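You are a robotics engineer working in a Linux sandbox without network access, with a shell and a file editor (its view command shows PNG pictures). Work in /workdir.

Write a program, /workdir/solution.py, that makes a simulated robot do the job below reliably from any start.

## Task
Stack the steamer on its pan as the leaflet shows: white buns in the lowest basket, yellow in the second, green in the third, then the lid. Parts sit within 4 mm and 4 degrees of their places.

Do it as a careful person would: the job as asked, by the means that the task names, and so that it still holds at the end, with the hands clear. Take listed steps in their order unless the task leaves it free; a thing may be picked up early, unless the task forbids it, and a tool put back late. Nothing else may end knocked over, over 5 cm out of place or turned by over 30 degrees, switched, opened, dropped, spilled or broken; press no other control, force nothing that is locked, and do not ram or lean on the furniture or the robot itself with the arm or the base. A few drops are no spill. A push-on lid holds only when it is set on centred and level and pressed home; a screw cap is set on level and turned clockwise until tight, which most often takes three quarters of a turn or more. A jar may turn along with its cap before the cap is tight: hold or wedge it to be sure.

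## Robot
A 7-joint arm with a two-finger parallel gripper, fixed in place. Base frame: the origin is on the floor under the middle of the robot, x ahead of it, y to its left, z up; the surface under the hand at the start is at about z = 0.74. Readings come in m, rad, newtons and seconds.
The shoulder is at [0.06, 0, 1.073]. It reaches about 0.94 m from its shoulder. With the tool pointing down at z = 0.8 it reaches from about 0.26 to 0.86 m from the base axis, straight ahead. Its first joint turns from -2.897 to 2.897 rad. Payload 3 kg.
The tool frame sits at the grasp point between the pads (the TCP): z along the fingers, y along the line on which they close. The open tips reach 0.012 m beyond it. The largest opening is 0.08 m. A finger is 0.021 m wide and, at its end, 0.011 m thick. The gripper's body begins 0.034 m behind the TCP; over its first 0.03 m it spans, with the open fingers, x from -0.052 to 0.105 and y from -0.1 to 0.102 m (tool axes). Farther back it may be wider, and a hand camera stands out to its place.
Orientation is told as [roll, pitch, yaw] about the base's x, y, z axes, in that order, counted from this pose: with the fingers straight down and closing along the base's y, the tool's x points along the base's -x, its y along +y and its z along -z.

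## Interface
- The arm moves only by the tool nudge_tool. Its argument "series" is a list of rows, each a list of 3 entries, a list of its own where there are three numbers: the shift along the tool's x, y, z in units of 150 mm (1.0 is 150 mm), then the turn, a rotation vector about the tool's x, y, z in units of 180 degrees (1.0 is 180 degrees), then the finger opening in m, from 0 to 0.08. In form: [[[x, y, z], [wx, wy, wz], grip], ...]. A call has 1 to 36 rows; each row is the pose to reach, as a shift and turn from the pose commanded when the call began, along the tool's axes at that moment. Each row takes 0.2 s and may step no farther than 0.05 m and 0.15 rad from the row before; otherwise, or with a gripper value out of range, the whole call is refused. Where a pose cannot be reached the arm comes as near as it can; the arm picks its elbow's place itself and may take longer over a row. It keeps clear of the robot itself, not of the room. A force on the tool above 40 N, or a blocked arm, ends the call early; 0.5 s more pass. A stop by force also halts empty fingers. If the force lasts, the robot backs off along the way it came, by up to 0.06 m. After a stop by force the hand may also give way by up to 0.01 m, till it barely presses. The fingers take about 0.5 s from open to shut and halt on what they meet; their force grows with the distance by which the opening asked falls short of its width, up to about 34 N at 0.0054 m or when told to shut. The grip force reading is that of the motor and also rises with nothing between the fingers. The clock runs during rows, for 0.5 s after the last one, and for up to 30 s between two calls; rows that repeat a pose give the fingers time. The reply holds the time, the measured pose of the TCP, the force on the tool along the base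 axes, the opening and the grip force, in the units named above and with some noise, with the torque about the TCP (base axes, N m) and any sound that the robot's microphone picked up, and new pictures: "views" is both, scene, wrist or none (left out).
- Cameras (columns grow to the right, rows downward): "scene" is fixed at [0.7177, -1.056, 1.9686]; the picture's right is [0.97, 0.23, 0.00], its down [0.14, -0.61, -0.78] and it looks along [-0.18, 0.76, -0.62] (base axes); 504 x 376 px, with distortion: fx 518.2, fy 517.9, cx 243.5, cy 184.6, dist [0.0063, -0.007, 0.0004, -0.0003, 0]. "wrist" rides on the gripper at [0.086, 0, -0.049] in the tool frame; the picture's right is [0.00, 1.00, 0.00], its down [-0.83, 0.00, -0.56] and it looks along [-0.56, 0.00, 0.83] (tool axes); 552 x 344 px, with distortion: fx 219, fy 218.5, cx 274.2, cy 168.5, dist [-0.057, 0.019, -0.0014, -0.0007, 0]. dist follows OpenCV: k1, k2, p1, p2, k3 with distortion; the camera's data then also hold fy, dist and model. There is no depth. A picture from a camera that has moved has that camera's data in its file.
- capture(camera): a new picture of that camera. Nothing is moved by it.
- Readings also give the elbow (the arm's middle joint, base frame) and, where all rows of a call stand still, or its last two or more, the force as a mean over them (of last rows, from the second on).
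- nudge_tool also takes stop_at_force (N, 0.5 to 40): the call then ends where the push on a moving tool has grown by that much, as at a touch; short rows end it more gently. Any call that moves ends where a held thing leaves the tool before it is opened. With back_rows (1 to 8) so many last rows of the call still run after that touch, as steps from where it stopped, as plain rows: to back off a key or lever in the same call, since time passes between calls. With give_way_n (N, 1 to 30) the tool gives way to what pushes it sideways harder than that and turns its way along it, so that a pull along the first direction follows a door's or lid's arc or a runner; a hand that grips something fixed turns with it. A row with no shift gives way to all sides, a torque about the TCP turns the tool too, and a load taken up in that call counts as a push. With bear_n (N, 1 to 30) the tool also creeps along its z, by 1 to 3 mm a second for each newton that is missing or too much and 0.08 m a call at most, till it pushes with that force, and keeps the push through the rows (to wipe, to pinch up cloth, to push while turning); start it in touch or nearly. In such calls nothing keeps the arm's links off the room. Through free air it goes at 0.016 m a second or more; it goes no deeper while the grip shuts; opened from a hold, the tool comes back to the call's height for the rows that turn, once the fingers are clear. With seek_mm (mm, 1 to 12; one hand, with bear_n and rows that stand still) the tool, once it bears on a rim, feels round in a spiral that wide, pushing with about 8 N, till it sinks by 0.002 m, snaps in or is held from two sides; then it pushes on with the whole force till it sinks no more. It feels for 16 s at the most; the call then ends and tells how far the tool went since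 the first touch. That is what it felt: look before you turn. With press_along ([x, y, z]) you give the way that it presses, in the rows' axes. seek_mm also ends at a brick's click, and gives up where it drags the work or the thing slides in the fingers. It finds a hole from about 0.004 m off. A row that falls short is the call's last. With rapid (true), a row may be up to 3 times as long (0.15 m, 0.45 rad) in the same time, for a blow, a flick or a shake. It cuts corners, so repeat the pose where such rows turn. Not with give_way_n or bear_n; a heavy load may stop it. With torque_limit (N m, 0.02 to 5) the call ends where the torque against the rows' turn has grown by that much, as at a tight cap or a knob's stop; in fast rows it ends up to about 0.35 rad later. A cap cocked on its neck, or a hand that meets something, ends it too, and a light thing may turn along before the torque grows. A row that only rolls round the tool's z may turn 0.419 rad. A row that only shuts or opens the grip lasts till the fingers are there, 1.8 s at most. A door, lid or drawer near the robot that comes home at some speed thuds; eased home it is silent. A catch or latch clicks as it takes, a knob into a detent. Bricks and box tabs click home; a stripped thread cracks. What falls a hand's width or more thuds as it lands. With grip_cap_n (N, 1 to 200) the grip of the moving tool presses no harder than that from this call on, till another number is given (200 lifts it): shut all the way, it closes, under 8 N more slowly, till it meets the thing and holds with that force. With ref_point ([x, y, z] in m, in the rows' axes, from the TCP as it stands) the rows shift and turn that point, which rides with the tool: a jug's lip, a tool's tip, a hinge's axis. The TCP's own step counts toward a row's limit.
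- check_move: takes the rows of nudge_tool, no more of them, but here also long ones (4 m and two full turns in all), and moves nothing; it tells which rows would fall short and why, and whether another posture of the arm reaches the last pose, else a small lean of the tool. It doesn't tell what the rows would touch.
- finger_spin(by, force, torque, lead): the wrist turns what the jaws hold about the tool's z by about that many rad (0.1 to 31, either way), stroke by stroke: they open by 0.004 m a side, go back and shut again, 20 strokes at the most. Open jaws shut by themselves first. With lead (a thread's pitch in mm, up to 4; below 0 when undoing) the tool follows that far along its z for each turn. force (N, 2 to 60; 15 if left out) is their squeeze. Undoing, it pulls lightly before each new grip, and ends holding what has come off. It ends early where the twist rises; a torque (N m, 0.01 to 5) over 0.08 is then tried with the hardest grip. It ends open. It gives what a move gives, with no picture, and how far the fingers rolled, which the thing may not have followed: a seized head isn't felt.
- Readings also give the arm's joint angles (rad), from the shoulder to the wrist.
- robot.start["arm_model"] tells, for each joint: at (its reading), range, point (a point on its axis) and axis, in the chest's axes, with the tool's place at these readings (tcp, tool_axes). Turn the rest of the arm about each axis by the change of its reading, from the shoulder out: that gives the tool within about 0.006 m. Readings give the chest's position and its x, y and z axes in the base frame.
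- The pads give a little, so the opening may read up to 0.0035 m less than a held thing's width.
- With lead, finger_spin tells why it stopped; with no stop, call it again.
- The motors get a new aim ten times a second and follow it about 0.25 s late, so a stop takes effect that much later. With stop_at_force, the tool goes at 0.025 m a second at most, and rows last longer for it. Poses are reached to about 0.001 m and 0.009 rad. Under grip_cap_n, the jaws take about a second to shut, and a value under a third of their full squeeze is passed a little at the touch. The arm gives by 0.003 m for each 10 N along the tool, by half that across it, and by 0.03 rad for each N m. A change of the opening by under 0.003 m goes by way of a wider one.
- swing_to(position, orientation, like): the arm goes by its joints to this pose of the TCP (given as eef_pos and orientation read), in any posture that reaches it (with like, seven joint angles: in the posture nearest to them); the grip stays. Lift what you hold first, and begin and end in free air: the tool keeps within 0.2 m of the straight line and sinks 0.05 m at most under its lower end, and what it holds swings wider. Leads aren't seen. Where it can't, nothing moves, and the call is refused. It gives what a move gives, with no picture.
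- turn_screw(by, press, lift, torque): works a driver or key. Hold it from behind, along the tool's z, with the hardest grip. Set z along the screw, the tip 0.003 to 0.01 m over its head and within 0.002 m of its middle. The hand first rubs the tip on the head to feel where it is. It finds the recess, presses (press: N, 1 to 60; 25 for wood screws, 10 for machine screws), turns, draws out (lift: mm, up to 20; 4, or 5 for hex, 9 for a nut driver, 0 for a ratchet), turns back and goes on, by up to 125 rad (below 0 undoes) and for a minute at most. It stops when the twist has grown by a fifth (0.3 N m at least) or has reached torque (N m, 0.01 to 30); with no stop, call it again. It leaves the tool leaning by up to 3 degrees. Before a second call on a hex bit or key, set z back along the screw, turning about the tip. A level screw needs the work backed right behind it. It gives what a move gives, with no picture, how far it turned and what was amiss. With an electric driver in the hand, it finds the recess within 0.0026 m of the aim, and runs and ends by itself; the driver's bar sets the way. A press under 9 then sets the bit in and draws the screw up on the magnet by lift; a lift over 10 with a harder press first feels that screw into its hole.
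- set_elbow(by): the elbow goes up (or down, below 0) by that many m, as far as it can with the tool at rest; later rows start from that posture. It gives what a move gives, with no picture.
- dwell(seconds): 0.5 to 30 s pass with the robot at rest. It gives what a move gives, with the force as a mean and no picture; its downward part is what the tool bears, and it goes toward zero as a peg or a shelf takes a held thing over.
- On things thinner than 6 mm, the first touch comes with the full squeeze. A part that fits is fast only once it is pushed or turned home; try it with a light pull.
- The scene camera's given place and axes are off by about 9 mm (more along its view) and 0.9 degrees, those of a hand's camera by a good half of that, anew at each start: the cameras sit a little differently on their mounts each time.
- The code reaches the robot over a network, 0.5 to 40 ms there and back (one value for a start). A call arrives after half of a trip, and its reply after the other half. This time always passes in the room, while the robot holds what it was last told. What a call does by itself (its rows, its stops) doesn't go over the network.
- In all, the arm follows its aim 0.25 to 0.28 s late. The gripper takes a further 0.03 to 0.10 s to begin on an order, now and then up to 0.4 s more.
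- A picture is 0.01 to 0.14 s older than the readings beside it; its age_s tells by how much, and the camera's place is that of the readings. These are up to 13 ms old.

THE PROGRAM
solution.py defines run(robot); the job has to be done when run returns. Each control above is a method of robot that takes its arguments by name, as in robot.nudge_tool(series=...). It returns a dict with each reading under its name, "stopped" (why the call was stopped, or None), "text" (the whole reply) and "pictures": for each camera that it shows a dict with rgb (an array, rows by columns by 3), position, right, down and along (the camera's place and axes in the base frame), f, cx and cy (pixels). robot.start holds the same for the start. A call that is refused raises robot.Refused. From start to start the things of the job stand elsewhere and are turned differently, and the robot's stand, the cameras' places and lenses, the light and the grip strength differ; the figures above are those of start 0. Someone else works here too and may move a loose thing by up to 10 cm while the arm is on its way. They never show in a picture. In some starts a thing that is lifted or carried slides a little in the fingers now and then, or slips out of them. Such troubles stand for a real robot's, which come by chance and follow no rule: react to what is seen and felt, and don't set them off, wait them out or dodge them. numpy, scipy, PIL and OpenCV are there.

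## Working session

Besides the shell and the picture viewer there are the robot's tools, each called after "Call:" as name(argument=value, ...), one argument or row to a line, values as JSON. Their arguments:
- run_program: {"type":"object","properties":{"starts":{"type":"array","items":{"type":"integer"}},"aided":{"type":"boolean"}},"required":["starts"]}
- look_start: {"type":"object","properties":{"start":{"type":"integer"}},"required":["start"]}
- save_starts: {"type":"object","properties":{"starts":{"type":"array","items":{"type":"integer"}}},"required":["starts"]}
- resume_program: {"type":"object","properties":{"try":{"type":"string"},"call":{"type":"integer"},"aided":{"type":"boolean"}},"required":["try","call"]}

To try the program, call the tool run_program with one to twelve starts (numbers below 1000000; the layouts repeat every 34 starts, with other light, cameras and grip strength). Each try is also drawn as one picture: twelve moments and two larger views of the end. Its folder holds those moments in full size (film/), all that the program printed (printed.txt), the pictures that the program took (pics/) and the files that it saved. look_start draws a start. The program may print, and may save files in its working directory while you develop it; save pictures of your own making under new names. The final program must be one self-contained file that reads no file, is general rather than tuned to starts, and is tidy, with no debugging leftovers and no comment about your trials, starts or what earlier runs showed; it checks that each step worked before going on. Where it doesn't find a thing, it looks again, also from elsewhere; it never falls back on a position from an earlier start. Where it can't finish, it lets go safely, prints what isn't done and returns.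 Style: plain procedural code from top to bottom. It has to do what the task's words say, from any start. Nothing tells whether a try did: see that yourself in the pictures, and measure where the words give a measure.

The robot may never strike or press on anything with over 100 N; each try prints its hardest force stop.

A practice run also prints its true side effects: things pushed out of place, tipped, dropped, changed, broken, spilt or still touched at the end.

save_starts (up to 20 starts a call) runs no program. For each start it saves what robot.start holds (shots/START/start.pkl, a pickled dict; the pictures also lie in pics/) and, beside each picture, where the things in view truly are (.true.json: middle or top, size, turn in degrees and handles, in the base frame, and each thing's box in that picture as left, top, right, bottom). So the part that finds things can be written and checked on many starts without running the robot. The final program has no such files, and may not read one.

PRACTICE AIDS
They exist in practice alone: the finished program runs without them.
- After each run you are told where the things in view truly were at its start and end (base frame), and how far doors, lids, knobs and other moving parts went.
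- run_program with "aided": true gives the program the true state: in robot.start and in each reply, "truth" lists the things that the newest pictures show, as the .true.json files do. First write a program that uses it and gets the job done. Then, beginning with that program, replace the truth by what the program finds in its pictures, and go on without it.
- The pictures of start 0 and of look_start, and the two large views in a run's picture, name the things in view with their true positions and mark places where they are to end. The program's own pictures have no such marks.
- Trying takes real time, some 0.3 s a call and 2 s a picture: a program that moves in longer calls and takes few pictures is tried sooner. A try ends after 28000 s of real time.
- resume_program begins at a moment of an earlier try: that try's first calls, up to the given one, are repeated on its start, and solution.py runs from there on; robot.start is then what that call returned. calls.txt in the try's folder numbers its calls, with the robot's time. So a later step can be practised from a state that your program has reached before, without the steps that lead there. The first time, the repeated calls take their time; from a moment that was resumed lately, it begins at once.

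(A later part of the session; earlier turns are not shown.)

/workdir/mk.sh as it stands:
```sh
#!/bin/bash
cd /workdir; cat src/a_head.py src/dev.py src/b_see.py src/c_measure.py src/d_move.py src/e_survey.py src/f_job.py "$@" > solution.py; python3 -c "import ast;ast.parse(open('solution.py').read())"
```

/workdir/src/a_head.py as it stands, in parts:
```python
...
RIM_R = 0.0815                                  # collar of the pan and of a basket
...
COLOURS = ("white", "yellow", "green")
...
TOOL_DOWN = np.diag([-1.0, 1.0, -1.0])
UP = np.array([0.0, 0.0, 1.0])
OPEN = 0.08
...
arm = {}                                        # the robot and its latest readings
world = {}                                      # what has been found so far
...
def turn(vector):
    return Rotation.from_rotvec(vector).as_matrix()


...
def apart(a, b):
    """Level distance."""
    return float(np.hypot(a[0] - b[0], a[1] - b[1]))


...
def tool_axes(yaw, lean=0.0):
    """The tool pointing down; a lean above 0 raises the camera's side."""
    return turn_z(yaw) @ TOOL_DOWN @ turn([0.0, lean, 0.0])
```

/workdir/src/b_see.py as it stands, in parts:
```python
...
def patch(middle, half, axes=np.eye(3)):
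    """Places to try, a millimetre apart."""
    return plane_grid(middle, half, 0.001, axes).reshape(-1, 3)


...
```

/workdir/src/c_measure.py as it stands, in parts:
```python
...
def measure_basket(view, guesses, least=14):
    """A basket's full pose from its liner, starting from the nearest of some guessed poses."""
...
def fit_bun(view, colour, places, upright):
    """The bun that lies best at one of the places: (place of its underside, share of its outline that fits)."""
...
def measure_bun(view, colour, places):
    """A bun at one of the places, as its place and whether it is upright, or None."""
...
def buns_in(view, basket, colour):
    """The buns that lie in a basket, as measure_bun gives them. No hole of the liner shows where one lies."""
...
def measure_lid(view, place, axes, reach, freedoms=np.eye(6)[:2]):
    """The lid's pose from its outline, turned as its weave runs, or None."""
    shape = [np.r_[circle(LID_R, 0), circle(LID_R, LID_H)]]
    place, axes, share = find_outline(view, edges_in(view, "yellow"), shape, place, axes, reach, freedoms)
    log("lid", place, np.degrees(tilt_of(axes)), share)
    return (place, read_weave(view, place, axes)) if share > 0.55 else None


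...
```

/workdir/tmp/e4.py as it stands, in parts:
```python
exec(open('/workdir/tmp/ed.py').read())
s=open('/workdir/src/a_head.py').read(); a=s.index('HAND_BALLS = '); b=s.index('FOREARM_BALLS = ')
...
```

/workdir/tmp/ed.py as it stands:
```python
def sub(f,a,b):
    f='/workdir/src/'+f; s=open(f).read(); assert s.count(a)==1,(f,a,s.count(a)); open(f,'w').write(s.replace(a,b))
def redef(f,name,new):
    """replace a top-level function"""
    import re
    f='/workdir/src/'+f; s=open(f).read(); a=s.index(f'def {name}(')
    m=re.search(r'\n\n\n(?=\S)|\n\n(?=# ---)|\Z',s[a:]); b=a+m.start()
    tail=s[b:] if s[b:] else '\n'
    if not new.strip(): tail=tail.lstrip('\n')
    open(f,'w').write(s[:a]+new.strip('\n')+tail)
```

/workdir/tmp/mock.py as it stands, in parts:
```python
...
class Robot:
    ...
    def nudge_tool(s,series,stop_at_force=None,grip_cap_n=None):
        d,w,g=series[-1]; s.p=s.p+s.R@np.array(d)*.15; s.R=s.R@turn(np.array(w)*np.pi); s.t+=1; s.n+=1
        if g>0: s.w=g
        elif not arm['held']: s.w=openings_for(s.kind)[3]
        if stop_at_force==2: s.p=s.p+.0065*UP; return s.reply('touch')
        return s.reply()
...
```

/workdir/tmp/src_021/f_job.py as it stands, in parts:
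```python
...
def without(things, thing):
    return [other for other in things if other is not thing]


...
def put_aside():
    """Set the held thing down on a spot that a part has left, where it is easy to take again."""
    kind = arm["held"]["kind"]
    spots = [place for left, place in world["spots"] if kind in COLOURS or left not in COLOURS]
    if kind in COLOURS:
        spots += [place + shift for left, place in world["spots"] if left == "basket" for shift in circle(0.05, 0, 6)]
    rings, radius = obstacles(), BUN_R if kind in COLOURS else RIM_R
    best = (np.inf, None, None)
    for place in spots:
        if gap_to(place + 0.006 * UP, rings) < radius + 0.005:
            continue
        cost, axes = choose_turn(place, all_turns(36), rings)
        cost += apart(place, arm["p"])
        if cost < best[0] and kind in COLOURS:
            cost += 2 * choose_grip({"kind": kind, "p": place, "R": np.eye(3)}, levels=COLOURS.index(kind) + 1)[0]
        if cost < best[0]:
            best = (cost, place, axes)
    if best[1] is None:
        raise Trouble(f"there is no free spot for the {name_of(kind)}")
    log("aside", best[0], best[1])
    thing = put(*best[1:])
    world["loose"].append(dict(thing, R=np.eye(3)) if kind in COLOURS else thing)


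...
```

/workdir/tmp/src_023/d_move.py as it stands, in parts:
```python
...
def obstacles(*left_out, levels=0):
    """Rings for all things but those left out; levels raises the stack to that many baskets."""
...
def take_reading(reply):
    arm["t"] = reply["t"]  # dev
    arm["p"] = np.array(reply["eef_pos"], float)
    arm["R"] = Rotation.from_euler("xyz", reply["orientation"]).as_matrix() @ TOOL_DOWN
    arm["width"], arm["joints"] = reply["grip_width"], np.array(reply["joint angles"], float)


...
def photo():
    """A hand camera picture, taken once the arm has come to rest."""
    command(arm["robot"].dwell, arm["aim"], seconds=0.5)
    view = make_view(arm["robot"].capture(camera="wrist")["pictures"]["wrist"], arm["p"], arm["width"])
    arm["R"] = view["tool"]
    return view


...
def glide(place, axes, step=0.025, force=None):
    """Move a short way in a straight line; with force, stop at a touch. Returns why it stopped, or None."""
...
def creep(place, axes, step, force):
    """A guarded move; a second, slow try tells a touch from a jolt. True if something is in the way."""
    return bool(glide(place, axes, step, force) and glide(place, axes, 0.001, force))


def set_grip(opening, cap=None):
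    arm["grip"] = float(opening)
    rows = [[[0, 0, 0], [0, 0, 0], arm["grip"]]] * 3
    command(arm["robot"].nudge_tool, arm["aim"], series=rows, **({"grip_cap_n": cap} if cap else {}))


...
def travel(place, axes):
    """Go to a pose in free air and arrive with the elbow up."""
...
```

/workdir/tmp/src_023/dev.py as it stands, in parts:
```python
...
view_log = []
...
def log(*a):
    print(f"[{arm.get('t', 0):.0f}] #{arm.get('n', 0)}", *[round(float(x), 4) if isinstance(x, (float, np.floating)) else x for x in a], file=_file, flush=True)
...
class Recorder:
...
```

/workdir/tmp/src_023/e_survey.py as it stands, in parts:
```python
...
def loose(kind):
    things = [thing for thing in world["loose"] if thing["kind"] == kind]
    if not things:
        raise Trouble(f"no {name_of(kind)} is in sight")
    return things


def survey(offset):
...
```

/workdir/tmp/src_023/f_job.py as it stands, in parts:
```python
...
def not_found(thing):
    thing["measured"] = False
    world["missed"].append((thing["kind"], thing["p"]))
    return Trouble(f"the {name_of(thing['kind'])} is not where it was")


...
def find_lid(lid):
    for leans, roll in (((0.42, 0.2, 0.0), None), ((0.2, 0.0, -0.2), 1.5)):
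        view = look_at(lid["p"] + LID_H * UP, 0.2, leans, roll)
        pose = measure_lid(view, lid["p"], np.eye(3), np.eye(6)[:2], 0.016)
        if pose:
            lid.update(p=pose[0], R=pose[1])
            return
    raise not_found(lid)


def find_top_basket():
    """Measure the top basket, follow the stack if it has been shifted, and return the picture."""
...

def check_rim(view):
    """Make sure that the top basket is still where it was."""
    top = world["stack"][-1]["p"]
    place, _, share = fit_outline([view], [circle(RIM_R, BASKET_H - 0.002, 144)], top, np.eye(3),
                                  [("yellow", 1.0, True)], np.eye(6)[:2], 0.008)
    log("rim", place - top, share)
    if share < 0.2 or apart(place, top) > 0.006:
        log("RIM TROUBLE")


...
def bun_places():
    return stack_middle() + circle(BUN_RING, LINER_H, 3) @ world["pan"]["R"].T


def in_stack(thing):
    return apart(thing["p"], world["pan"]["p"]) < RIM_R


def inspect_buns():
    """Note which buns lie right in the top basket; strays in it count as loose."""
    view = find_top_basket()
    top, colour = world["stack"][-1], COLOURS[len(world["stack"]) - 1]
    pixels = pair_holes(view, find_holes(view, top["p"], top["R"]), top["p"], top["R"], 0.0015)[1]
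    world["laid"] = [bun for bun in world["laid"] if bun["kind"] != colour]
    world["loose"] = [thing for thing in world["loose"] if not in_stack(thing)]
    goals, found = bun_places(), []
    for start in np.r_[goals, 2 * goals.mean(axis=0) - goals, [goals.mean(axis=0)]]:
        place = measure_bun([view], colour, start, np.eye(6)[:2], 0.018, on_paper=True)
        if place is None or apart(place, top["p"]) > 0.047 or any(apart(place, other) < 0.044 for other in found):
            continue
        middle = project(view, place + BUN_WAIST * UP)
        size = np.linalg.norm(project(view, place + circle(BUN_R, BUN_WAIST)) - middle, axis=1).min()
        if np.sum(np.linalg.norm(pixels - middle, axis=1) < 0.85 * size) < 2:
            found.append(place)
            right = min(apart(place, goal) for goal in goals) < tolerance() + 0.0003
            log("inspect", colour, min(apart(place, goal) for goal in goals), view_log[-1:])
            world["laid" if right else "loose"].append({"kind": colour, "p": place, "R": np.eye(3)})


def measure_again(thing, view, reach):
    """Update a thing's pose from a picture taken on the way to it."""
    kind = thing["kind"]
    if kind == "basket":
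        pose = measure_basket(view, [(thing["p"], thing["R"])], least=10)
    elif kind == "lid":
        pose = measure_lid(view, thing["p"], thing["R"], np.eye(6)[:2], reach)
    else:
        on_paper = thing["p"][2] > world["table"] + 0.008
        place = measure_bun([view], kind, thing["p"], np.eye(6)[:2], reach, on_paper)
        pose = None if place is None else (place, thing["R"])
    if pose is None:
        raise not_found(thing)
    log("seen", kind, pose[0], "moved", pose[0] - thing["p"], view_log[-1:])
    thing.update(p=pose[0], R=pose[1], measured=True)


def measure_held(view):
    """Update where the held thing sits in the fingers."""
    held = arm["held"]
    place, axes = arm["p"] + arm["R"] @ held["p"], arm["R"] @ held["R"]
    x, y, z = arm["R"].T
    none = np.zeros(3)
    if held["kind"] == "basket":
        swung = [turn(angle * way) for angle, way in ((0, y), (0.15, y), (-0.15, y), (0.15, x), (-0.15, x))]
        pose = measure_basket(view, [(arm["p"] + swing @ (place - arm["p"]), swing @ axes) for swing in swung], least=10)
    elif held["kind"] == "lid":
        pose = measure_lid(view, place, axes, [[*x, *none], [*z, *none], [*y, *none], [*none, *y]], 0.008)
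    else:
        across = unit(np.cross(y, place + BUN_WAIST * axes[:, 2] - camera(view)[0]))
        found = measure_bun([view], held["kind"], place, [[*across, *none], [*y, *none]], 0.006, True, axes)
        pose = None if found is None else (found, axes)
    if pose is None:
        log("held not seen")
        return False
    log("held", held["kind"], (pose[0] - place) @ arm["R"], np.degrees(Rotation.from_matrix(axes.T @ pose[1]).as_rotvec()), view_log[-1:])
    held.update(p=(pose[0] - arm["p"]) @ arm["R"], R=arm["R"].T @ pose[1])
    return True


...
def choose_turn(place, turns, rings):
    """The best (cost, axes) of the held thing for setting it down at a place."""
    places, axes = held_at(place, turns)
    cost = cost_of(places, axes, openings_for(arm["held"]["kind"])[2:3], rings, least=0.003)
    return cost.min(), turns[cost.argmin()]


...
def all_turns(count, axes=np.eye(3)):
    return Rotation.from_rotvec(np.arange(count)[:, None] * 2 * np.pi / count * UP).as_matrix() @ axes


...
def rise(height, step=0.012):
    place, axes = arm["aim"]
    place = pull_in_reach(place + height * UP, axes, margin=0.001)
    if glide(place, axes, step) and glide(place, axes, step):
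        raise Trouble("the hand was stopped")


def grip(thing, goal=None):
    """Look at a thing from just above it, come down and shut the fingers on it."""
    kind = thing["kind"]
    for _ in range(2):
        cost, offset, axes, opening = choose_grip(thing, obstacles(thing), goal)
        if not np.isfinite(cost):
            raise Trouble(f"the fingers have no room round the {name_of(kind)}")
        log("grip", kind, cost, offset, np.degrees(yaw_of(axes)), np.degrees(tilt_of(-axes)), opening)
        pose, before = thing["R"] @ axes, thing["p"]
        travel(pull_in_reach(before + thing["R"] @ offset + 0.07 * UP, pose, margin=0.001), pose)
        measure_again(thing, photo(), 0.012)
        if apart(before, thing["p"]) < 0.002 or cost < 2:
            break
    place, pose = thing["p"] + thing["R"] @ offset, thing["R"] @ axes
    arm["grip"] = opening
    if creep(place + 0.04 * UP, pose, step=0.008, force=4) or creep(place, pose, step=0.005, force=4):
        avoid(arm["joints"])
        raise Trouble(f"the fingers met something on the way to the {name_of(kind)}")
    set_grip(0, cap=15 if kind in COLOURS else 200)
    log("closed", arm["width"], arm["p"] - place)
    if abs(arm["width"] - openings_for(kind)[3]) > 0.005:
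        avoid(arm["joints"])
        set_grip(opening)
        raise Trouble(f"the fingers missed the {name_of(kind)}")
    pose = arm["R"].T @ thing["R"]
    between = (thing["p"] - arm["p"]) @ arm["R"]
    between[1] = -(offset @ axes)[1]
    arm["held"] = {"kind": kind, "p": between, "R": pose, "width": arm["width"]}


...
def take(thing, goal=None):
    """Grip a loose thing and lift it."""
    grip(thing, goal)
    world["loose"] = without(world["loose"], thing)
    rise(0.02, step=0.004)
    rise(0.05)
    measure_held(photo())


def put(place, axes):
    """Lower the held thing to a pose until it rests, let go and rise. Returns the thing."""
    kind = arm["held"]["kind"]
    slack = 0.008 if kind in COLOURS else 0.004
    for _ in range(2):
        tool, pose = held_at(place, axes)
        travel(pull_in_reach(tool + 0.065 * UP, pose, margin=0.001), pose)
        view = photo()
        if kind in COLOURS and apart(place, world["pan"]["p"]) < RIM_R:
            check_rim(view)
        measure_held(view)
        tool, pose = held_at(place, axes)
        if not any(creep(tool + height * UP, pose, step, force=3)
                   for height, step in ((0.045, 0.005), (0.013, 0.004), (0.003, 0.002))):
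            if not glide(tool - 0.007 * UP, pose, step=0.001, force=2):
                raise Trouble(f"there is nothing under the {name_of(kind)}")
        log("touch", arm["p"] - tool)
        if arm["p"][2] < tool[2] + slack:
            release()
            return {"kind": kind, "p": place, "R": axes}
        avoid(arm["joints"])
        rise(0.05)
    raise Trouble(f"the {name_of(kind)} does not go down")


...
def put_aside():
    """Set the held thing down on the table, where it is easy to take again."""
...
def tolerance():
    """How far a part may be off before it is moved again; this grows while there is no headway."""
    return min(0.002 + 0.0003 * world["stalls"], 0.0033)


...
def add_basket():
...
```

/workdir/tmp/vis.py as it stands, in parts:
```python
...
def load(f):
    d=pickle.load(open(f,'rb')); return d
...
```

```bash
cd /workdir && cat > tmp/e1.py <<'E'
exec(open('/workdir/tmp/ed.py').read())
redef('f_job.py','check_rim','')
redef('f_job.py','inspect_buns','''
def inspect_buns():
    """Note which buns lie right in the top basket; the others in it count as loose."""
    view = find_top_basket()
    colour = COLOURS[len(world["stack"]) - 1]
    world["laid"] = [bun for bun in world["laid"] if bun["kind"] != colour]
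    world["loose"] = [thing for thing in world["loose"] if not in_stack(thing)]
    view_log.clear()
    for place, upright in buns_in(view, world["stack"][-1], colour):
        miss = min(apart(place, goal) for goal in bun_places())
        log("inspect", colour, place, miss, upright, view_log)
        right = upright and miss < tolerance() + 0.0003
        world["laid" if right else "loose"].append({"kind": colour, "p": place, "R": np.eye(3), "flipped": not upright})
''')
redef('f_job.py','measure_again','''
def measure_again(thing, view):
    """Update a thing's pose from a picture taken on the way to it."""
    kind = thing["kind"]
    if kind == "basket":
        pose = measure_basket(view, [(thing["p"], thing["R"])], least=8)
    elif kind == "lid":
        pose = measure_lid(view, thing["p"], thing["R"], 0.012)
    else:
        bun = measure_bun(view, kind, patch(thing["p"], 0.015))
        pose = bun and (bun[0], thing["R"])
        thing["flipped"] = bool(bun) and not bun[1]
    if pose is None:
        raise not_found(thing)
    log("seen", kind, pose[0], "moved", pose[0] - thing["p"], view_log[-1:])
    thing.update(p=pose[0], R=pose[1], measured=True)
''')
redef('f_job.py','measure_held','''
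def measure_held():
    """Update where the held basket or lid sits in the fingers."""
    view, held = photo(), arm["held"]
    place, axes = arm["p"] + arm["R"] @ held["p"], arm["R"] @ held["R"]
    x, y, z = arm["R"].T
    if held["kind"] == "basket":
        swung = [turn(angle * way) for angle, way in ((0, y), (0.15, y), (-0.15, y), (0.15, x), (-0.15, x))]
        pose = measure_basket(view, [(arm["p"] + swing @ (place - arm["p"]), swing @ axes) for swing in swung], least=10)
    else:
        none = np.zeros(3)
        pose = measure_lid(view, place, axes, 0.008, np.array([[*x, *none], [*z, *none], [*y, *none], [*none, *y]]))
    if pose:
        log("held", held["kind"], (pose[0] - place) @ arm["R"], np.degrees(Rotation.from_matrix(axes.T @ pose[1]).as_rotvec()))
        held.update(p=(pose[0] - arm["p"]) @ arm["R"], R=arm["R"].T @ pose[1])
    else: log("held not seen")  # dev
''')
sub('f_job.py','measure_lid(view, lid["p"], np.eye(3), np.eye(6)[:2], 0.016)','measure_lid(view, lid["p"], np.eye(3), 0.016)')
sub('f_job.py','measure_again(thing, photo(), 0.012)','measure_again(thing, photo())')
sub('f_job.py','''    rise(0.05)
    measure_held(photo())
''','''    rise(0.05)
''')
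sub('f_job.py','''        view = photo()
        if kind in COLOURS and apart(place, world["pan"]["p"]) < RIM_R:
            check_rim(view)
        measure_held(view)
''','''        if kind not in COLOURS:
            measure_held()
''')
sub('f_job.py','''    pose = arm["R"].T @ thing["R"]
    between = (thing["p"] - arm["p"]) @ arm["R"]
''','''    if kind in COLOURS:
        place, share = fit_bun(photo(), kind, patch(thing["p"], 0.006), not thing["flipped"])
        log("gripped", (place - thing["p"]) @ arm["R"], share)
        thing["p"] = place if share > 0.7 else thing["p"]
    pose = arm["R"].T @ thing["R"]
    between = (thing["p"] - arm["p"]) @ arm["R"]
''')
E
python3 tmp/e1.py; cat > tmp/exp2.py <<'E'

def load_state(run, n):
    f = open(f"/workdir/runs/{run}/record.pkl", "rb")
    while True:
        r = pickle.load(f)
        if r["n"] == n:
            arm.update(r["arm"]); world.update(r["world"]); return

def buns_truth(label):
    T = arm["truth"]["things"] if isinstance(arm["truth"], dict) else arm["truth"]
    for t in T:
        if t["name"].endswith("bun") and apart(t["centre"], arm["p"]) < 0.06:
            print(label, t["centre"], "tilt", t.get("tilt"), "yaw", t["yaw"], "in tool", ((np.array(t["centre"]) - arm["p"]) @ arm["R"] * 1000).round(1), "tcp", arm["p"], "w", arm["width"])

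def run(robot):
    robot = Recorder(robot)
    load_state("022_start46", 207)
    arm["robot"] = robot
    take_reading(robot.start)
    bun = min(loose("yellow"), key=lambda t: apart(t["p"], (0.415, 0.672)))
    measure_again(bun, photo()); print(bun, view_log)
    axes = tool_axes(np.radians(-70))
    place = bun["p"] + 0.028 * UP
    arm["grip"] = 0.06
    creep(place + 0.04 * UP, axes, 0.008, 4); creep(place, axes, 0.005, 4)
    set_grip(0, cap=15)
    arm["held"] = {"kind": "yellow", "p": np.array([0, 0, 0.028]), "R": TOOL_DOWN, "width": arm["width"]}
    world["loose"] = without(world["loose"], bun)
    photo(); buns_truth("gripped")
    rise(0.02, 0.004); rise(0.05)
    spot = np.array([0.06, 0.58, world["table"]]); axes = tool_axes(np.radians(90))
    travel(spot + 0.08 * UP, axes)
    creep(spot + 0.036 * UP, axes, 0.005, 3)
    glide(spot + 0.02 * UP, axes, 0.001, 2)
    photo(); buns_truth("down")
    print(arm["n"])
E
./mk.sh tmp/exp2.py
```

```text
(no output)
```

Call:
resume_program(
  try="022_start46",
  call=207,
  aided=true,
)

```text
start 46: the program crashed; ended at 361 s after 2 calls; force stops 0; side effects: none; picture: runs/024_start46/film.png
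truly, at the start (base frame, m): steamer pan middle [0.233, 0.386, 0.775], turned 3.0 degrees; steamer basket middle [0.046, 0.39, 0.766], turned -2.0 degrees; white bun middle [0.407, 0.321, 0.756], turned 114.0 degrees; white bun middle [0.415, 0.512, 0.76], turned -102.0 degrees; white bun middle [0.356, 0.66, 0.756], turned 166.0 degrees; steamer basket middle [-0.204, 0.459, 0.766], turned -141.0 degrees; yellow bun middle [0.38, 0.419, 0.76], turned -164.0 degrees; yellow bun middle [0.632, 0.327, 0.756], turned 158.0 degrees; yellow bun middle [0.418, 0.583, 0.76], turned 74.0 degrees; steamer basket middle [0.024, 0.584, 0.766], turned 84.0 degrees; green bun middle [0.493, 0.299, 0.756], turned 37.0 degrees; green bun middle [0.53, 0.577, 0.76], turned -104.0 degrees; green bun middle [0.478, 0.67, 0.756], turned 151.0 degrees; woven lid middle [0.227, 0.609, 0.763], turned -6.0 degrees
truly, at the end (base frame, m): steamer pan middle [0.233, 0.386, 0.775], turned 3.0 degrees; steamer basket middle [0.232, 0.386, 0.828], turned 3.0 degrees; white bun middle [0.341, 0.324, 0.756], turned 114.0 degrees; steamer basket middle [-0.204, 0.459, 0.766], turned -141.0 degrees; yellow bun middle [0.23, 0.423, 0.872], turned 120.0 degrees; yellow bun middle [0.632, 0.327, 0.756], turned 158.0 degrees; yellow bun middle [0.418, 0.583, 0.76], turned 74.0 degrees; steamer basket middle [0.232, 0.387, 0.872], turned 3.0 degrees; green bun middle [0.493, 0.299, 0.756], turned 37.0 degrees; green bun middle [0.53, 0.577, 0.76], turned -104.0 degrees; green bun middle [0.478, 0.67, 0.756], turned 151.0 degrees; woven lid middle [0.227, 0.609, 0.763], turned -6.0 degrees; leaflet middle [0.276, 0.819, 0.873], turned 0.0 degrees; bun tray middle [0.465, 0.5, 0.746], turned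 0.0 degrees
Traceback (most recent call last):
  File "solution.py", line 1614, in run
    measure_again(bun, photo()); print(bun, view_log)
    ~~~~~~~~~~~~~^^^^^^^^^^^^^^
  File "solution.py", line 1211, in measure_again
    raise not_found(thing)
<run_path>.Trouble: the yellow bun is not where it was
```

```bash
cd /workdir && cat > tmp/exph.py <<'E'

def load_state(run, n):
    f = open(f"/workdir/runs/{run}/record.pkl", "rb")
    while True:
        r = pickle.load(f)
        if r["n"] == n:
            arm.update(r["arm"]); world.update(r["world"]); return

def buns_truth(label):
    photo()
    T = arm["truth"]["things"] if isinstance(arm["truth"], dict) else arm["truth"]
    for t in T:
        if t["name"].endswith("bun") and apart(t["centre"], arm["p"]) < 0.06:
            print(arm["n"], label, t["centre"], "tilt", t.get("tilt"), "in tool", ((np.array(t["centre"]) - arm["p"]) @ arm["R"] * 1000).round(1), "tcp", arm["p"], "w", arm["width"])

def begin(robot):
    arm.update(robot=robot, grip=OPEN, held=None, failed=[])
    take_reading(robot.start)
    arm["aim"] = (arm["p"], arm["R"])
    arm["shoulder"] = np.array(robot.start["chest position"]) + robot.start["arm_model"]["point"][0]
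    world.update(mount=np.zeros(6), table=0.74, pan=None, tray=None, leaflet=None,
                 loose=[], stack=[], laid=[], area=[], missed=[], stalls=0)

def drag(shift, cap, bear, step=0.004):
    place, axes = arm["aim"]
    local = shift @ axes; count = int(np.linalg.norm(shift) / step) + 1
    rows = [[(s * local / 0.15).tolist(), [0, 0, 0], 0.0] for s in np.r_[np.arange(1, count + 1) / count]]
    reply = arm["robot"].nudge_tool(series=rows, grip_cap_n=cap, bear_n=bear, press_along=(-UP @ axes).tolist())
    take_reading(reply); arm["aim"] = (arm["p"], axes)
    print("drag", reply["stopped"], reply["contact_force"], reply["grip_force"])
E
cat > tmp/exp2.py <<'E'

def run(robot):
    begin(Recorder(robot))
    survey(0)
    add_basket()
    bun = min(loose("white"), key=lambda t: apart(t["p"], (0.407, 0.321)))
    take(bun)
    put_aside()
    bun = world["loose"][-1]
    axes = tool_axes(np.radians(90), 0.6)
    travel(bun["p"] + 0.09 * UP, axes)
    measure_again(bun, photo()); print(bun, view_log[-1])
    buns_truth("ready")
E
./mk.sh tmp/exph.py tmp/exp2.py
```

```text
(no output)
```

Call:
run_program(
  starts=[46],
  aided=true,
)

```text
start 46: the program ran to its end; ended at 170 s after 106 calls; force stops 0; side effects: st basket0 is still touched; picture: runs/025_start46/film.png
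truly, at the start (base frame, m): steamer pan middle [0.233, 0.386, 0.775], turned 3.0 degrees; steamer basket middle [0.046, 0.39, 0.766], turned -2.0 degrees; white bun middle [0.407, 0.321, 0.756], turned 114.0 degrees; white bun middle [0.415, 0.512, 0.76], turned -102.0 degrees; white bun middle [0.356, 0.66, 0.756], turned 166.0 degrees; steamer basket middle [-0.204, 0.459, 0.766], turned -141.0 degrees; yellow bun middle [0.38, 0.419, 0.76], turned -164.0 degrees; yellow bun middle [0.632, 0.327, 0.756], turned 158.0 degrees; yellow bun middle [0.418, 0.583, 0.76], turned 74.0 degrees; steamer basket middle [0.024, 0.584, 0.766], turned 84.0 degrees; green bun middle [0.493, 0.299, 0.756], turned 37.0 degrees; green bun middle [0.53, 0.577, 0.76], turned -104.0 degrees; green bun middle [0.478, 0.67, 0.756], turned 151.0 degrees; woven lid middle [0.227, 0.609, 0.763], turned -6.0 degrees
truly, at the end (base frame, m): steamer pan middle [0.231, 0.385, 0.775], turned 3.0 degrees; steamer basket middle [0.229, 0.385, 0.828], turned 2.0 degrees; white bun middle [0.407, 0.321, 0.756], turned 104.0 degrees; white bun middle [0.415, 0.512, 0.76], turned -102.0 degrees; white bun middle [0.356, 0.66, 0.756], turned 166.0 degrees; steamer basket middle [-0.204, 0.459, 0.766], turned -141.0 degrees; yellow bun middle [0.38, 0.419, 0.76], turned -164.0 degrees; yellow bun middle [0.632, 0.327, 0.756], turned 158.0 degrees; yellow bun middle [0.418, 0.583, 0.76], turned 74.0 degrees; steamer basket middle [0.024, 0.584, 0.766], turned 84.0 degrees; green bun middle [0.493, 0.299, 0.756], turned 37.0 degrees; green bun middle [0.53, 0.577, 0.76], turned -104.0 degrees; green bun middle [0.478, 0.67, 0.756], turned 151.0 degrees; woven lid middle [0.227, 0.609, 0.763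], turned -6.0 degrees; bun tray middle [0.465, 0.5, 0.746], turned 0.0 degrees
{'kind': 'white', 'p': array([0.4073, 0.3213, 0.74  ]), 'R': array([[1., 0., 0.],
       [0., 1., 0.],
       [0., 0., 1.]]), 'flipped': False, 'measured': True} (1.0, 0.5)
106 ready [0.407, 0.321, 0.756] tilt 0 in tool [-41.4   0.4  61.3] tcp [0.4077 0.3209 0.83  ] w 0.0804
```

```bash
cd /workdir && cat > tmp/exp2.py <<'E'

def run(robot):
    begin(Recorder(robot))
    survey(0)
    other = min(loose("basket"), key=lambda t: apart(t["p"], (0.046, 0.39)))
    other["kind"] = "lid"; other["p"][2] += 0.03
    add_basket()
    bun = min(loose("white"), key=lambda t: apart(t["p"], (0.407, 0.321)))
    take(bun)
    spot = np.array([0.02, 0.6, world["table"]])
    put(spot, choose_turn(spot, all_turns(36), obstacles())[1])
    axes = tool_axes(np.radians(90), 0)
    travel(spot + 0.09 * UP, axes)
    buns_truth("ready")
E
./mk.sh tmp/exph.py tmp/exp2.py
```

```text
(no output)
```

Call:
run_program(
  starts=[46],
  aided=true,
)

```text
start 46: the program ran to its end; ended at 179 s after 105 calls; force stops 0; side effects: none; picture: runs/026_start46/film.png
truly, at the start (base frame, m): steamer pan middle [0.233, 0.386, 0.775], turned 3.0 degrees; steamer basket middle [0.046, 0.39, 0.766], turned -2.0 degrees; white bun middle [0.407, 0.321, 0.756], turned 114.0 degrees; white bun middle [0.415, 0.512, 0.76], turned -102.0 degrees; white bun middle [0.356, 0.66, 0.756], turned 166.0 degrees; steamer basket middle [-0.204, 0.459, 0.766], turned -141.0 degrees; yellow bun middle [0.38, 0.419, 0.76], turned -164.0 degrees; yellow bun middle [0.632, 0.327, 0.756], turned 158.0 degrees; yellow bun middle [0.418, 0.583, 0.76], turned 74.0 degrees; steamer basket middle [0.024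, 0.584, 0.766], turned 84.0 degrees; green bun middle [0.493, 0.299, 0.756], turned 37.0 degrees; green bun middle [0.53, 0.577, 0.76], turned -104.0 degrees; green bun middle [0.478, 0.67, 0.756], turned 151.0 degrees; woven lid middle [0.227, 0.609, 0.763], turned -6.0 degrees
truly, at the end (base frame, m): steamer pan middle [0.233, 0.386, 0.775], turned 3.0 degrees; steamer basket middle [0.046, 0.39, 0.766], turned -2.0 degrees; white bun middle [0.02, 0.6, 0.756], turned 160.0 degrees; white bun middle [0.415, 0.512, 0.76], turned -102.0 degrees; white bun middle [0.356, 0.66, 0.756], turned 166.0 degrees; steamer basket middle [-0.204, 0.459, 0.766], turned -141.0 degrees; yellow bun middle [0.38, 0.419, 0.76], turned -164.0 degrees; yellow bun middle [0.632, 0.327, 0.756], turned 158.0 degrees; yellow bun middle [0.418, 0.583, 0.76], turned 74.0 degrees; steamer basket middle [0.233, 0.386, 0.828], turned 3.0 degrees; green bun middle [0.493, 0.299, 0.756], turned 37.0 degrees; green bun middle [0.53, 0.577, 0.76], turned -104.0 degrees; green bun middle [0.478, 0.67, 0.756], turned 151.0 degrees; woven lid middle [0.227, 0.609, 0.763], turned -6.0 degrees; leaflet middle [0.276, 0.819, 0.873], turned 0.0 degrees
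105 ready [0.02, 0.6, 0.756] tilt 0 in tool [ 0.3 -0.1 73.2] tcp [0.0199 0.5998 0.8292] w 0.0797
```

```bash
cd /workdir && cat > tmp/exp2.py <<'E'

def true_bun():
    T = arm["truth"]["things"] if isinstance(arm["truth"], dict) else arm["truth"]
    t = min((t for t in T if t["name"].endswith("bun")), key=lambda t: apart(t["centre"], arm["p"]))
    return np.r_[t["centre"][:2], world["table"]], t.get("tilt", 0)

def roll(lean0, lean1, cap, bear, length, parts, yaw):
    axes = tool_axes(yaw, 0)
    glide(np.r_[arm["p"][:2], world["table"] + 0.1], axes); photo()
    p, tilt = true_bun()
    print("ROLL", lean0, lean1, cap, bear, "from tilt", tilt)
    waist = p + (0.021 if tilt > 90 else 0.011) * UP
    axes = tool_axes(yaw, lean0)
    local = np.array([-0.004 if lean0 > 0.3 and tilt < 90 else 0.0, 0, 0.007])
    place = waist - axes @ local
    arm["grip"] = 0.062
    glide(place + 0.06 * UP, axes); creep(place, axes, 0.005, 4)
    set_grip(0, cap=15)
    buns_truth("gripped")
    if lean0 != lean1:
        axes = tool_axes(yaw, lean1)
        glide(arm["aim"][0] + 0.03 * UP, arm["aim"][1], 0.008)
        glide(p + 0.04 * UP - axes @ local, axes)
    glide(p + 0.015 * UP - axes @ local, axes, 0.001, 2)
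    buns_truth("down")
    way = np.cross(-axes[:, 1], UP)
    set_grip(0, cap=cap)
    for _ in range(parts):
        drag(way * length / parts, cap, bear)
        buns_truth("dragged")
    set_grip(0.062)
    rise(0.05, 0.005)
    buns_truth("released")

def run(robot):
    robot = Recorder(robot)
    load_state("026_start46", 105)
    arm["robot"] = robot
    take_reading(robot.start)
    yaw = np.radians(90)
    roll(0.6, -0.4, 4, 4, 0.045, 3, yaw)
    roll(0.0, 0.0, 4, 4, 0.075, 4, yaw)
E
./mk.sh tmp/exph.py tmp/exp2.py
```

```text
(no output)
```

Call:
resume_program(
  try="026_start46",
  call=105,
  aided=true,
)

```text
start 46: the program ran to its end; ended at 247 s after 55 calls; force stops 0; side effects: none; picture: runs/027_start46/film.png
truly, at the start (base frame, m): steamer pan middle [0.233, 0.386, 0.775], turned 3.0 degrees; steamer basket middle [0.046, 0.39, 0.766], turned -2.0 degrees; white bun middle [0.407, 0.321, 0.756], turned 114.0 degrees; white bun middle [0.415, 0.512, 0.76], turned -102.0 degrees; white bun middle [0.356, 0.66, 0.756], turned 166.0 degrees; steamer basket middle [-0.204, 0.459, 0.766], turned -141.0 degrees; yellow bun middle [0.38, 0.419, 0.76], turned -164.0 degrees; yellow bun middle [0.632, 0.327, 0.756], turned 158.0 degrees; yellow bun middle [0.418, 0.583, 0.76], turned 74.0 degrees; steamer basket middle [0.024, 0.584, 0.766], turned 84.0 degrees; green bun middle [0.493, 0.299, 0.756], turned 37.0 degrees; green bun middle [0.53, 0.577, 0.76], turned -104.0 degrees; green bun middle [0.478, 0.67, 0.756], turned 151.0 degrees; woven lid middle [0.227, 0.609, 0.763], turned -6.0 degrees
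truly, at the end (base frame, m): steamer pan middle [0.233, 0.386, 0.775], turned 3.0 degrees; steamer basket middle [0.049, 0.353, 0.766], turned 1.0 degrees; white bun middle [0.027, 0.509, 0.756], turned 86.0 degrees; white bun middle [0.415, 0.512, 0.76], turned -102.0 degrees; white bun middle [0.356, 0.66, 0.756], turned 166.0 degrees; steamer basket middle [-0.204, 0.459, 0.766], turned -141.0 degrees; yellow bun middle [0.38, 0.419, 0.76], turned -164.0 degrees; yellow bun middle [0.632, 0.327, 0.756], turned 158.0 degrees; yellow bun middle [0.418, 0.583, 0.76], turned 74.0 degrees; steamer basket middle [0.233, 0.387, 0.828], turned 3.0 degrees; green bun middle [0.493, 0.299, 0.756], turned 37.0 degrees; green bun middle [0.53, 0.577, 0.76], turned -104.0 degrees; green bun middle [0.478, 0.67, 0.756], turned 151.0 degrees; woven lid middle [0.227, 0.609, 0.763], turned -6.0 degrees; leaflet middle [0.276, 0.819, 0.873], turned 0.0 degrees; bun tray middle [0.465, 0.5, 0.746], turned 0.0 degrees
ROLL 0.6 -0.4 4 4 from tilt 0
8 gripped [0.02, 0.6, 0.756] tilt 0 in tool [-1.4 -0.   2.9] tcp [0.02   0.6005 0.7592] w 0.0465
13 down [0.02, 0.596, 0.768] tilt 57 in tool [-1.   0.   3.8] tcp [0.02   0.5936 0.7711] w 0.0465
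drag None [0.2, 2.7, 4.9] 5.8
17 dragged [0.021, 0.581, 0.768] tilt 56 in tool [-0.9 -0.3  3.5] tcp [0.0207 0.5788 0.7709] w 0.0467
drag None [-1.0, 2.4, 4.8] 5.4
20 dragged [0.02, 0.566, 0.77] tilt 56 in tool [-1.3  0.5  3.5] tcp [0.0205 0.5635 0.7728] w 0.0467
drag None [-0.5, 0.9, 4.3] 5.6
23 dragged [0.02, 0.551, 0.772] tilt 56 in tool [-1.2 -0.5  3.4] tcp [0.0195 0.5486 0.7747] w 0.0467
27 released [0.026, 0.582, 0.756] tilt 0 in tool [-5.1 -6.2 74.6] tcp [0.0199 0.5481 0.8227] w 0.062
ROLL 0.0 0.0 4 4 from tilt 0
35 gripped [0.026, 0.582, 0.756] tilt 0 in tool [-0.2  0.4  0.6] tcp [0.0264 0.5818 0.7566] w 0.0469
38 down [0.026, 0.583, 0.759] tilt 0 in tool [-0.9  0.3  0.6] tcp [0.0263 0.5821 0.7596] w 0.0469
drag None [0.0, 0.9, 3.8] 5.3
42 dragged [0.026, 0.565, 0.756] tilt 0 in tool [-1.   0.2  0.4] tcp [0.0262 0.564  0.7564] w 0.0476
drag None [-1.2, 0.8, 2.8] 5.2
45 dragged [0.027, 0.546, 0.756] tilt 0 in tool [-0.9 -0.5  0.3] tcp [0.0265 0.5451 0.7563] w 0.0476
drag None [0.6, 0.1, 3.5] 5.6
48 dragged [0.027, 0.527, 0.756] tilt 0 in tool [-1.2 -0.2  0.3] tcp [0.0268 0.5258 0.7563] w 0.0476
drag None [-1.7, -0.2, 3.6] 5.0
51 dragged [0.027, 0.509, 0.756] tilt 0 in tool [-1.3 -0.5  0.2] tcp [0.0265 0.5077 0.7562] w 0.0476
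55 released [0.027, 0.509, 0.756] tilt 0 in tool [-2.1 -0.7 47.6] tcp [0.0264 0.5066 0.8036] w 0.0629
```

```bash
cd /workdir && python3 - <<'E'
s=open('tmp/exp2.py').read()
s=s[:s.index('    yaw = np.radians(90)')]+'''    yaw = np.radians(10)
    travel(np.array([0.02, 0.6, 0.85]), tool_axes(yaw))
    roll(0.6, -0.4, 4, 4, 0.045, 3, yaw)
'''
open('tmp/exp2.py','w').write(s)
E
./mk.sh tmp/exph.py tmp/exp2.py
```

```text
(no output)
```

Call:
resume_program(
  try="026_start46",
  call=105,
  aided=true,
)

```text
start 46: the program ran to its end; ended at 219 s after 28 calls; force stops 0; side effects: none; picture: runs/028_start46/film.png
truly, at the start (base frame, m): steamer pan middle [0.233, 0.386, 0.775], turned 3.0 degrees; steamer basket middle [0.046, 0.39, 0.766], turned -2.0 degrees; white bun middle [0.407, 0.321, 0.756], turned 114.0 degrees; white bun middle [0.415, 0.512, 0.76], turned -102.0 degrees; white bun middle [0.356, 0.66, 0.756], turned 166.0 degrees; steamer basket middle [-0.204, 0.459, 0.766], turned -141.0 degrees; yellow bun middle [0.38, 0.419, 0.76], turned -164.0 degrees; yellow bun middle [0.632, 0.327, 0.756], turned 158.0 degrees; yellow bun middle [0.418, 0.583, 0.76], turned 74.0 degrees; steamer basket middle [0.024, 0.584, 0.766], turned 84.0 degrees; green bun middle [0.493, 0.299, 0.756], turned 37.0 degrees; green bun middle [0.53, 0.577, 0.76], turned -104.0 degrees; green bun middle [0.478, 0.67, 0.756], turned 151.0 degrees; woven lid middle [0.227, 0.609, 0.763], turned -6.0 degrees
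truly, at the end (base frame, m): steamer pan middle [0.233, 0.386, 0.775], turned 3.0 degrees; steamer basket middle [0.046, 0.39, 0.766], turned -2.0 degrees; white bun middle [-0.025, 0.593, 0.756], turned 144.0 degrees; white bun middle [0.415, 0.512, 0.76], turned -102.0 degrees; white bun middle [0.356, 0.66, 0.756], turned 166.0 degrees; steamer basket middle [-0.204, 0.459, 0.766], turned -141.0 degrees; yellow bun middle [0.38, 0.419, 0.76], turned -164.0 degrees; yellow bun middle [0.632, 0.327, 0.756], turned 158.0 degrees; yellow bun middle [0.418, 0.583, 0.76], turned 74.0 degrees; steamer basket middle [0.233, 0.387, 0.828], turned 3.0 degrees; green bun middle [0.493, 0.299, 0.756], turned 37.0 degrees; green bun middle [0.53, 0.577, 0.76], turned -104.0 degrees; green bun middle [0.478, 0.67, 0.756], turned 151.0 degrees; woven lid middle [0.227, 0.609, 0.763], turned -6.0 degrees; leaflet middle [0.276, 0.819, 0.873], turned 0.0 degrees; handwheel middle [-0.435, 0.61, 0.761], turned 0.0 degrees
ROLL 0.6 -0.4 4 4 from tilt 0
9 gripped [0.02, 0.6, 0.756] tilt 0 in tool [-1.5  0.3  2.9] tcp [0.0204 0.5998 0.7592] w 0.0474
14 down [0.017, 0.599, 0.765] tilt 57 in tool [-2.1 -0.1  2.7] tcp [0.014  0.5986 0.7667] w 0.0474
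drag None [-0.3, 0.7, 2.4] 5.1
18 dragged [0.003, 0.597, 0.765] tilt 44 in tool [-3.5  0.1  1.3] tcp [-0.0007  0.5963  0.7648] w 0.0474
drag None [-0.3, 0.1, 1.2] 5.8
21 dragged [-0.01, 0.594, 0.764] tilt 35 in tool [-5.6 -0.2  1. ] tcp [-0.0155  0.5932  0.7628] w 0.0474
drag None [-0.3, 0.2, 0.9] 5.9
24 dragged [-0.024, 0.592, 0.762] tilt 21 in tool [-7.  -0.3  0.3] tcp [-0.0305  0.5912  0.7596] w 0.0474
28 released [-0.025, 0.593, 0.756] tilt 0 in tool [15.5  0.9 51.3] tcp [-0.0303  0.5911  0.8093] w 0.0628
```

```bash
cd /workdir && python3 - <<'E'
s=open('tmp/exp2.py').read()
s=s[:s.index('    yaw = np.radians(10)')]+'''    yaw = np.radians(10)
    p = np.array([0.02, 0.6, world["table"]])
    travel(p + 0.11 * UP, tool_axes(yaw))
    axes = tool_axes(yaw, 0.7); place = p + 0.011 * UP - axes @ [-0.006, 0, 0.007]
    arm["grip"] = 0.062
    glide(place + 0.06 * UP, axes); creep(place, axes, 0.005, 4)
    set_grip(0, cap=15)
    glide(p + 0.12 * UP, axes, 0.008)
    glide(p + 0.12 * UP, tool_axes(yaw, -0.3))
    glide(p + 0.12 * UP + [0.04, 0, 0], tool_axes(yaw, -1.35))
    glide(p + 0.10 * UP + [0.04, 0, 0], tool_axes(yaw, -1.35), 0.003, 3)
    buns_truth("high")
    set_grip(0.08)
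    glide(p + 0.14 * UP, tool_axes(yaw, -1.35))
    glide(p + 0.14 * UP, tool_axes(yaw, 0))
    buns_truth("dropped")
    print(true_bun(), arm["n"])
'''
open('tmp/exp2.py','w').write(s)
E
./mk.sh tmp/exph.py tmp/exp2.py
```

```text
(no output)
```

Call:
resume_program(
  try="026_start46",
  call=105,
  aided=true,
)

```text
start 46: the program ran to its end; ended at 208 s after 15 calls; force stops 0; side effects: none; picture: runs/029_start46/film.png
truly, at the start (base frame, m): steamer pan middle [0.233, 0.386, 0.775], turned 3.0 degrees; steamer basket middle [0.046, 0.39, 0.766], turned -2.0 degrees; white bun middle [0.407, 0.321, 0.756], turned 114.0 degrees; white bun middle [0.415, 0.512, 0.76], turned -102.0 degrees; white bun middle [0.356, 0.66, 0.756], turned 166.0 degrees; steamer basket middle [-0.204, 0.459, 0.766], turned -141.0 degrees; yellow bun middle [0.38, 0.419, 0.76], turned -164.0 degrees; yellow bun middle [0.632, 0.327, 0.756], turned 158.0 degrees; yellow bun middle [0.418, 0.583, 0.76], turned 74.0 degrees; steamer basket middle [0.024, 0.584, 0.766], turned 84.0 degrees; green bun middle [0.493, 0.299, 0.756], turned 37.0 degrees; green bun middle [0.53, 0.577, 0.76], turned -104.0 degrees; green bun middle [0.478, 0.67, 0.756], turned 151.0 degrees; woven lid middle [0.227, 0.609, 0.763], turned -6.0 degrees
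truly, at the end (base frame, m): steamer pan middle [0.233, 0.386, 0.775], turned 3.0 degrees; steamer basket middle [0.046, 0.39, 0.766], turned -2.0 degrees; white bun middle [0.027, 0.597, 0.756], turned 44.0 degrees; white bun middle [0.415, 0.512, 0.76], turned -102.0 degrees; white bun middle [0.356, 0.66, 0.756], turned 166.0 degrees; steamer basket middle [-0.204, 0.459, 0.766], turned -141.0 degrees; yellow bun middle [0.38, 0.419, 0.76], turned -164.0 degrees; yellow bun middle [0.632, 0.327, 0.756], turned 158.0 degrees; yellow bun middle [0.418, 0.583, 0.76], turned 74.0 degrees; steamer basket middle [0.233, 0.387, 0.828], turned 3.0 degrees; green bun middle [0.493, 0.299, 0.756], turned 37.0 degrees; green bun middle [0.53, 0.577, 0.76], turned -104.0 degrees; green bun middle [0.478, 0.67, 0.756], turned 151.0 degrees; woven lid middle [0.227, 0.609, 0.763], turned -6.0 degrees; leaflet middle [0.276, 0.819, 0.873], turned 0.0 degrees
10 high [0.045, 0.601, 0.86] tilt 88 in tool [-3.5  0.2  3.4] tcp [0.0402 0.5999 0.8597] w 0.0474
15 dropped [0.027, 0.597, 0.756] tilt 152 in tool [ -5.7  -3.9 124.1] tcp [0.0204 0.5996 0.8801] w 0.08
(array([0.027 , 0.597 , 0.7398]), 152) 15
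```

```bash
cd /workdir && tail -3 runs/029_start46/calls.txt; python3 - <<'E'
s=open('tmp/exp2.py').read()
s=s[:s.index('def run(robot)')]+'''
def topple(yaw):
    home = np.array([0.02, 0.6, world["table"]])
    for _ in range(4):
        glide(np.r_[arm["p"][:2], world["table"] + 0.12], arm["aim"][1]); travel(home + 0.12 * UP, tool_axes(yaw)); photo()
        p, tilt = true_bun()
        print("lies", p, tilt)
        if tilt > 100: return
        axes = tool_axes(yaw, 0.7); place = p + 0.011 * UP - axes @ [-0.006, 0, 0.007]
        arm["grip"] = 0.062
        glide(place + 0.06 * UP, axes); creep(place, axes, 0.005, 4)
        set_grip(0, cap=15)
        glide(home + 0.12 * UP, axes, 0.008)
        glide(home + 0.12 * UP, tool_axes(yaw, -0.3))
        glide(home + 0.11 * UP + [0.04, 0, 0], tool_axes(yaw, -1.35))
        set_grip(0.08)
        glide(home + 0.14 * UP, tool_axes(yaw, -1.35))
        glide(home + 0.14 * UP, tool_axes(yaw, 0))

def run(robot):
    robot = Recorder(robot)
    load_state("026_start46", 105)
    arm["robot"] = robot
    take_reading(robot.start)
    yaw = np.radians(10)
    topple(yaw)
    roll(0.0, 0.0, 4, 4, 0.07, 3, yaw)
    topple(yaw)
    roll(0.7, -0.35, 4, 4, 0.04, 2, yaw)
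'''
open('tmp/exp2.py','w').write(s)
E
./mk.sh tmp/exph.py tmp/exp2.py
```

```text
118 206.6 s nudge_tool
119 207.6 s dwell
120 207.6 s capture
```

Call:
resume_program(
  try="026_start46",
  call=105,
  aided=true,
)

```text
start 46: the program ran to its end; ended at 274 s after 70 calls; force stops 0; side effects: none; picture: runs/030_start46/film.png
truly, at the start (base frame, m): steamer pan middle [0.233, 0.386, 0.775], turned 3.0 degrees; steamer basket middle [0.046, 0.39, 0.766], turned -2.0 degrees; white bun middle [0.407, 0.321, 0.756], turned 114.0 degrees; white bun middle [0.415, 0.512, 0.76], turned -102.0 degrees; white bun middle [0.356, 0.66, 0.756], turned 166.0 degrees; steamer basket middle [-0.204, 0.459, 0.766], turned -141.0 degrees; yellow bun middle [0.38, 0.419, 0.76], turned -164.0 degrees; yellow bun middle [0.632, 0.327, 0.756], turned 158.0 degrees; yellow bun middle [0.418, 0.583, 0.76], turned 74.0 degrees; steamer basket middle [0.024, 0.584, 0.766], turned 84.0 degrees; green bun middle [0.493, 0.299, 0.756], turned 37.0 degrees; green bun middle [0.53, 0.577, 0.76], turned -104.0 degrees; green bun middle [0.478, 0.67, 0.756], turned 151.0 degrees; woven lid middle [0.227, 0.609, 0.763], turned -6.0 degrees
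truly, at the end (base frame, m): steamer pan middle [0.233, 0.386, 0.775], turned 3.0 degrees; steamer basket middle [0.046, 0.39, 0.766], turned -2.0 degrees; white bun middle [-0.12, 0.566, 0.763], turned 85.0 degrees; white bun middle [0.415, 0.512, 0.76], turned -102.0 degrees; white bun middle [0.356, 0.66, 0.756], turned 166.0 degrees; steamer basket middle [-0.204, 0.459, 0.766], turned -141.0 degrees; yellow bun middle [0.38, 0.419, 0.76], turned -164.0 degrees; yellow bun middle [0.632, 0.327, 0.756], turned 158.0 degrees; yellow bun middle [0.418, 0.583, 0.76], turned 74.0 degrees; steamer basket middle [0.233, 0.387, 0.828], turned 3.0 degrees; green bun middle [0.493, 0.299, 0.756], turned 37.0 degrees; green bun middle [0.53, 0.577, 0.76], turned -104.0 degrees; green bun middle [0.478, 0.67, 0.756], turned 151.0 degrees; woven lid middle [0.227, 0.609, 0.763], turned -6.0 degrees; handwheel middle [-0.435, 0.61, 0.761], turned 0.0 degrees; finger guard middle [-0.515, 0.51, 0.75], turned 0.0 degrees
lies [0.02   0.6    0.7398] 0
lies [-0.02    0.59    0.7398] 180
ROLL 0.0 0.0 4 4 from tilt 180
25 gripped [-0.02, 0.59, 0.756] tilt 180 in tool [-0.1 -0.1 11.4] tcp [-0.0201  0.5901  0.7674] w 0.0474
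28 down [-0.02, 0.59, 0.756] tilt 180 in tool [-0.2 -0.2 11.4] tcp [-0.0202  0.5902  0.7674] w 0.0474
drag None [1.4, 0.1, 3.5] 5.5
32 dragged [-0.042, 0.587, 0.756] tilt 174 in tool [-0.5  0.4 11.7] tcp [-0.0424  0.5865  0.7677] w 0.0475
drag None [-0.2, -0.2, 3.4] 4.8
35 dragged [-0.065, 0.583, 0.756] tilt 174 in tool [-0.8  0.4 11.2] tcp [-0.0657  0.5825  0.7672] w 0.0475
drag None [0.0, 0.3, 5.0] 5.5
38 dragged [-0.084, 0.579, 0.756] tilt 151 in tool [-4.6 -0.1  9.9] tcp [-0.0886  0.5783  0.7659] w 0.0475
42 released [-0.084, 0.581, 0.756] tilt 152 in tool [-5.5  2.5 58.1] tcp [-0.089   0.5776  0.8141] w 0.0615
lies [-0.085   0.581   0.7398] 152
ROLL 0.7 -0.35 4 4 from tilt 152
54 gripped [-0.085, 0.58, 0.756] tilt 151 in tool [-3.4 -0.4 10.8] tcp [-0.0808  0.5811  0.7664] w 0.0471
59 down [-0.081, 0.581, 0.764] tilt 92 in tool [-2.9 -1.  10.4] tcp [-0.0874  0.5809  0.7728] w 0.0471
drag None [0.3, 0.5, 2.6] 5.9
63 dragged [-0.101, 0.577, 0.764] tilt 93 in tool [-3.  -0.7 10.1] tcp [-0.1073  0.5766  0.7725] w 0.0476
drag None [0.1, 0.7, 3.0] 5.2
66 dragged [-0.121, 0.574, 0.764] tilt 93 in tool [-3.6 -0.8  9.7] tcp [-0.1277  0.5736  0.7719] w 0.0475
70 released [-0.12, 0.566, 0.763] tilt 93 in tool [14.2 -8.5 56. ] tcp [-0.1273  0.5732  0.8205] w 0.0624
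```

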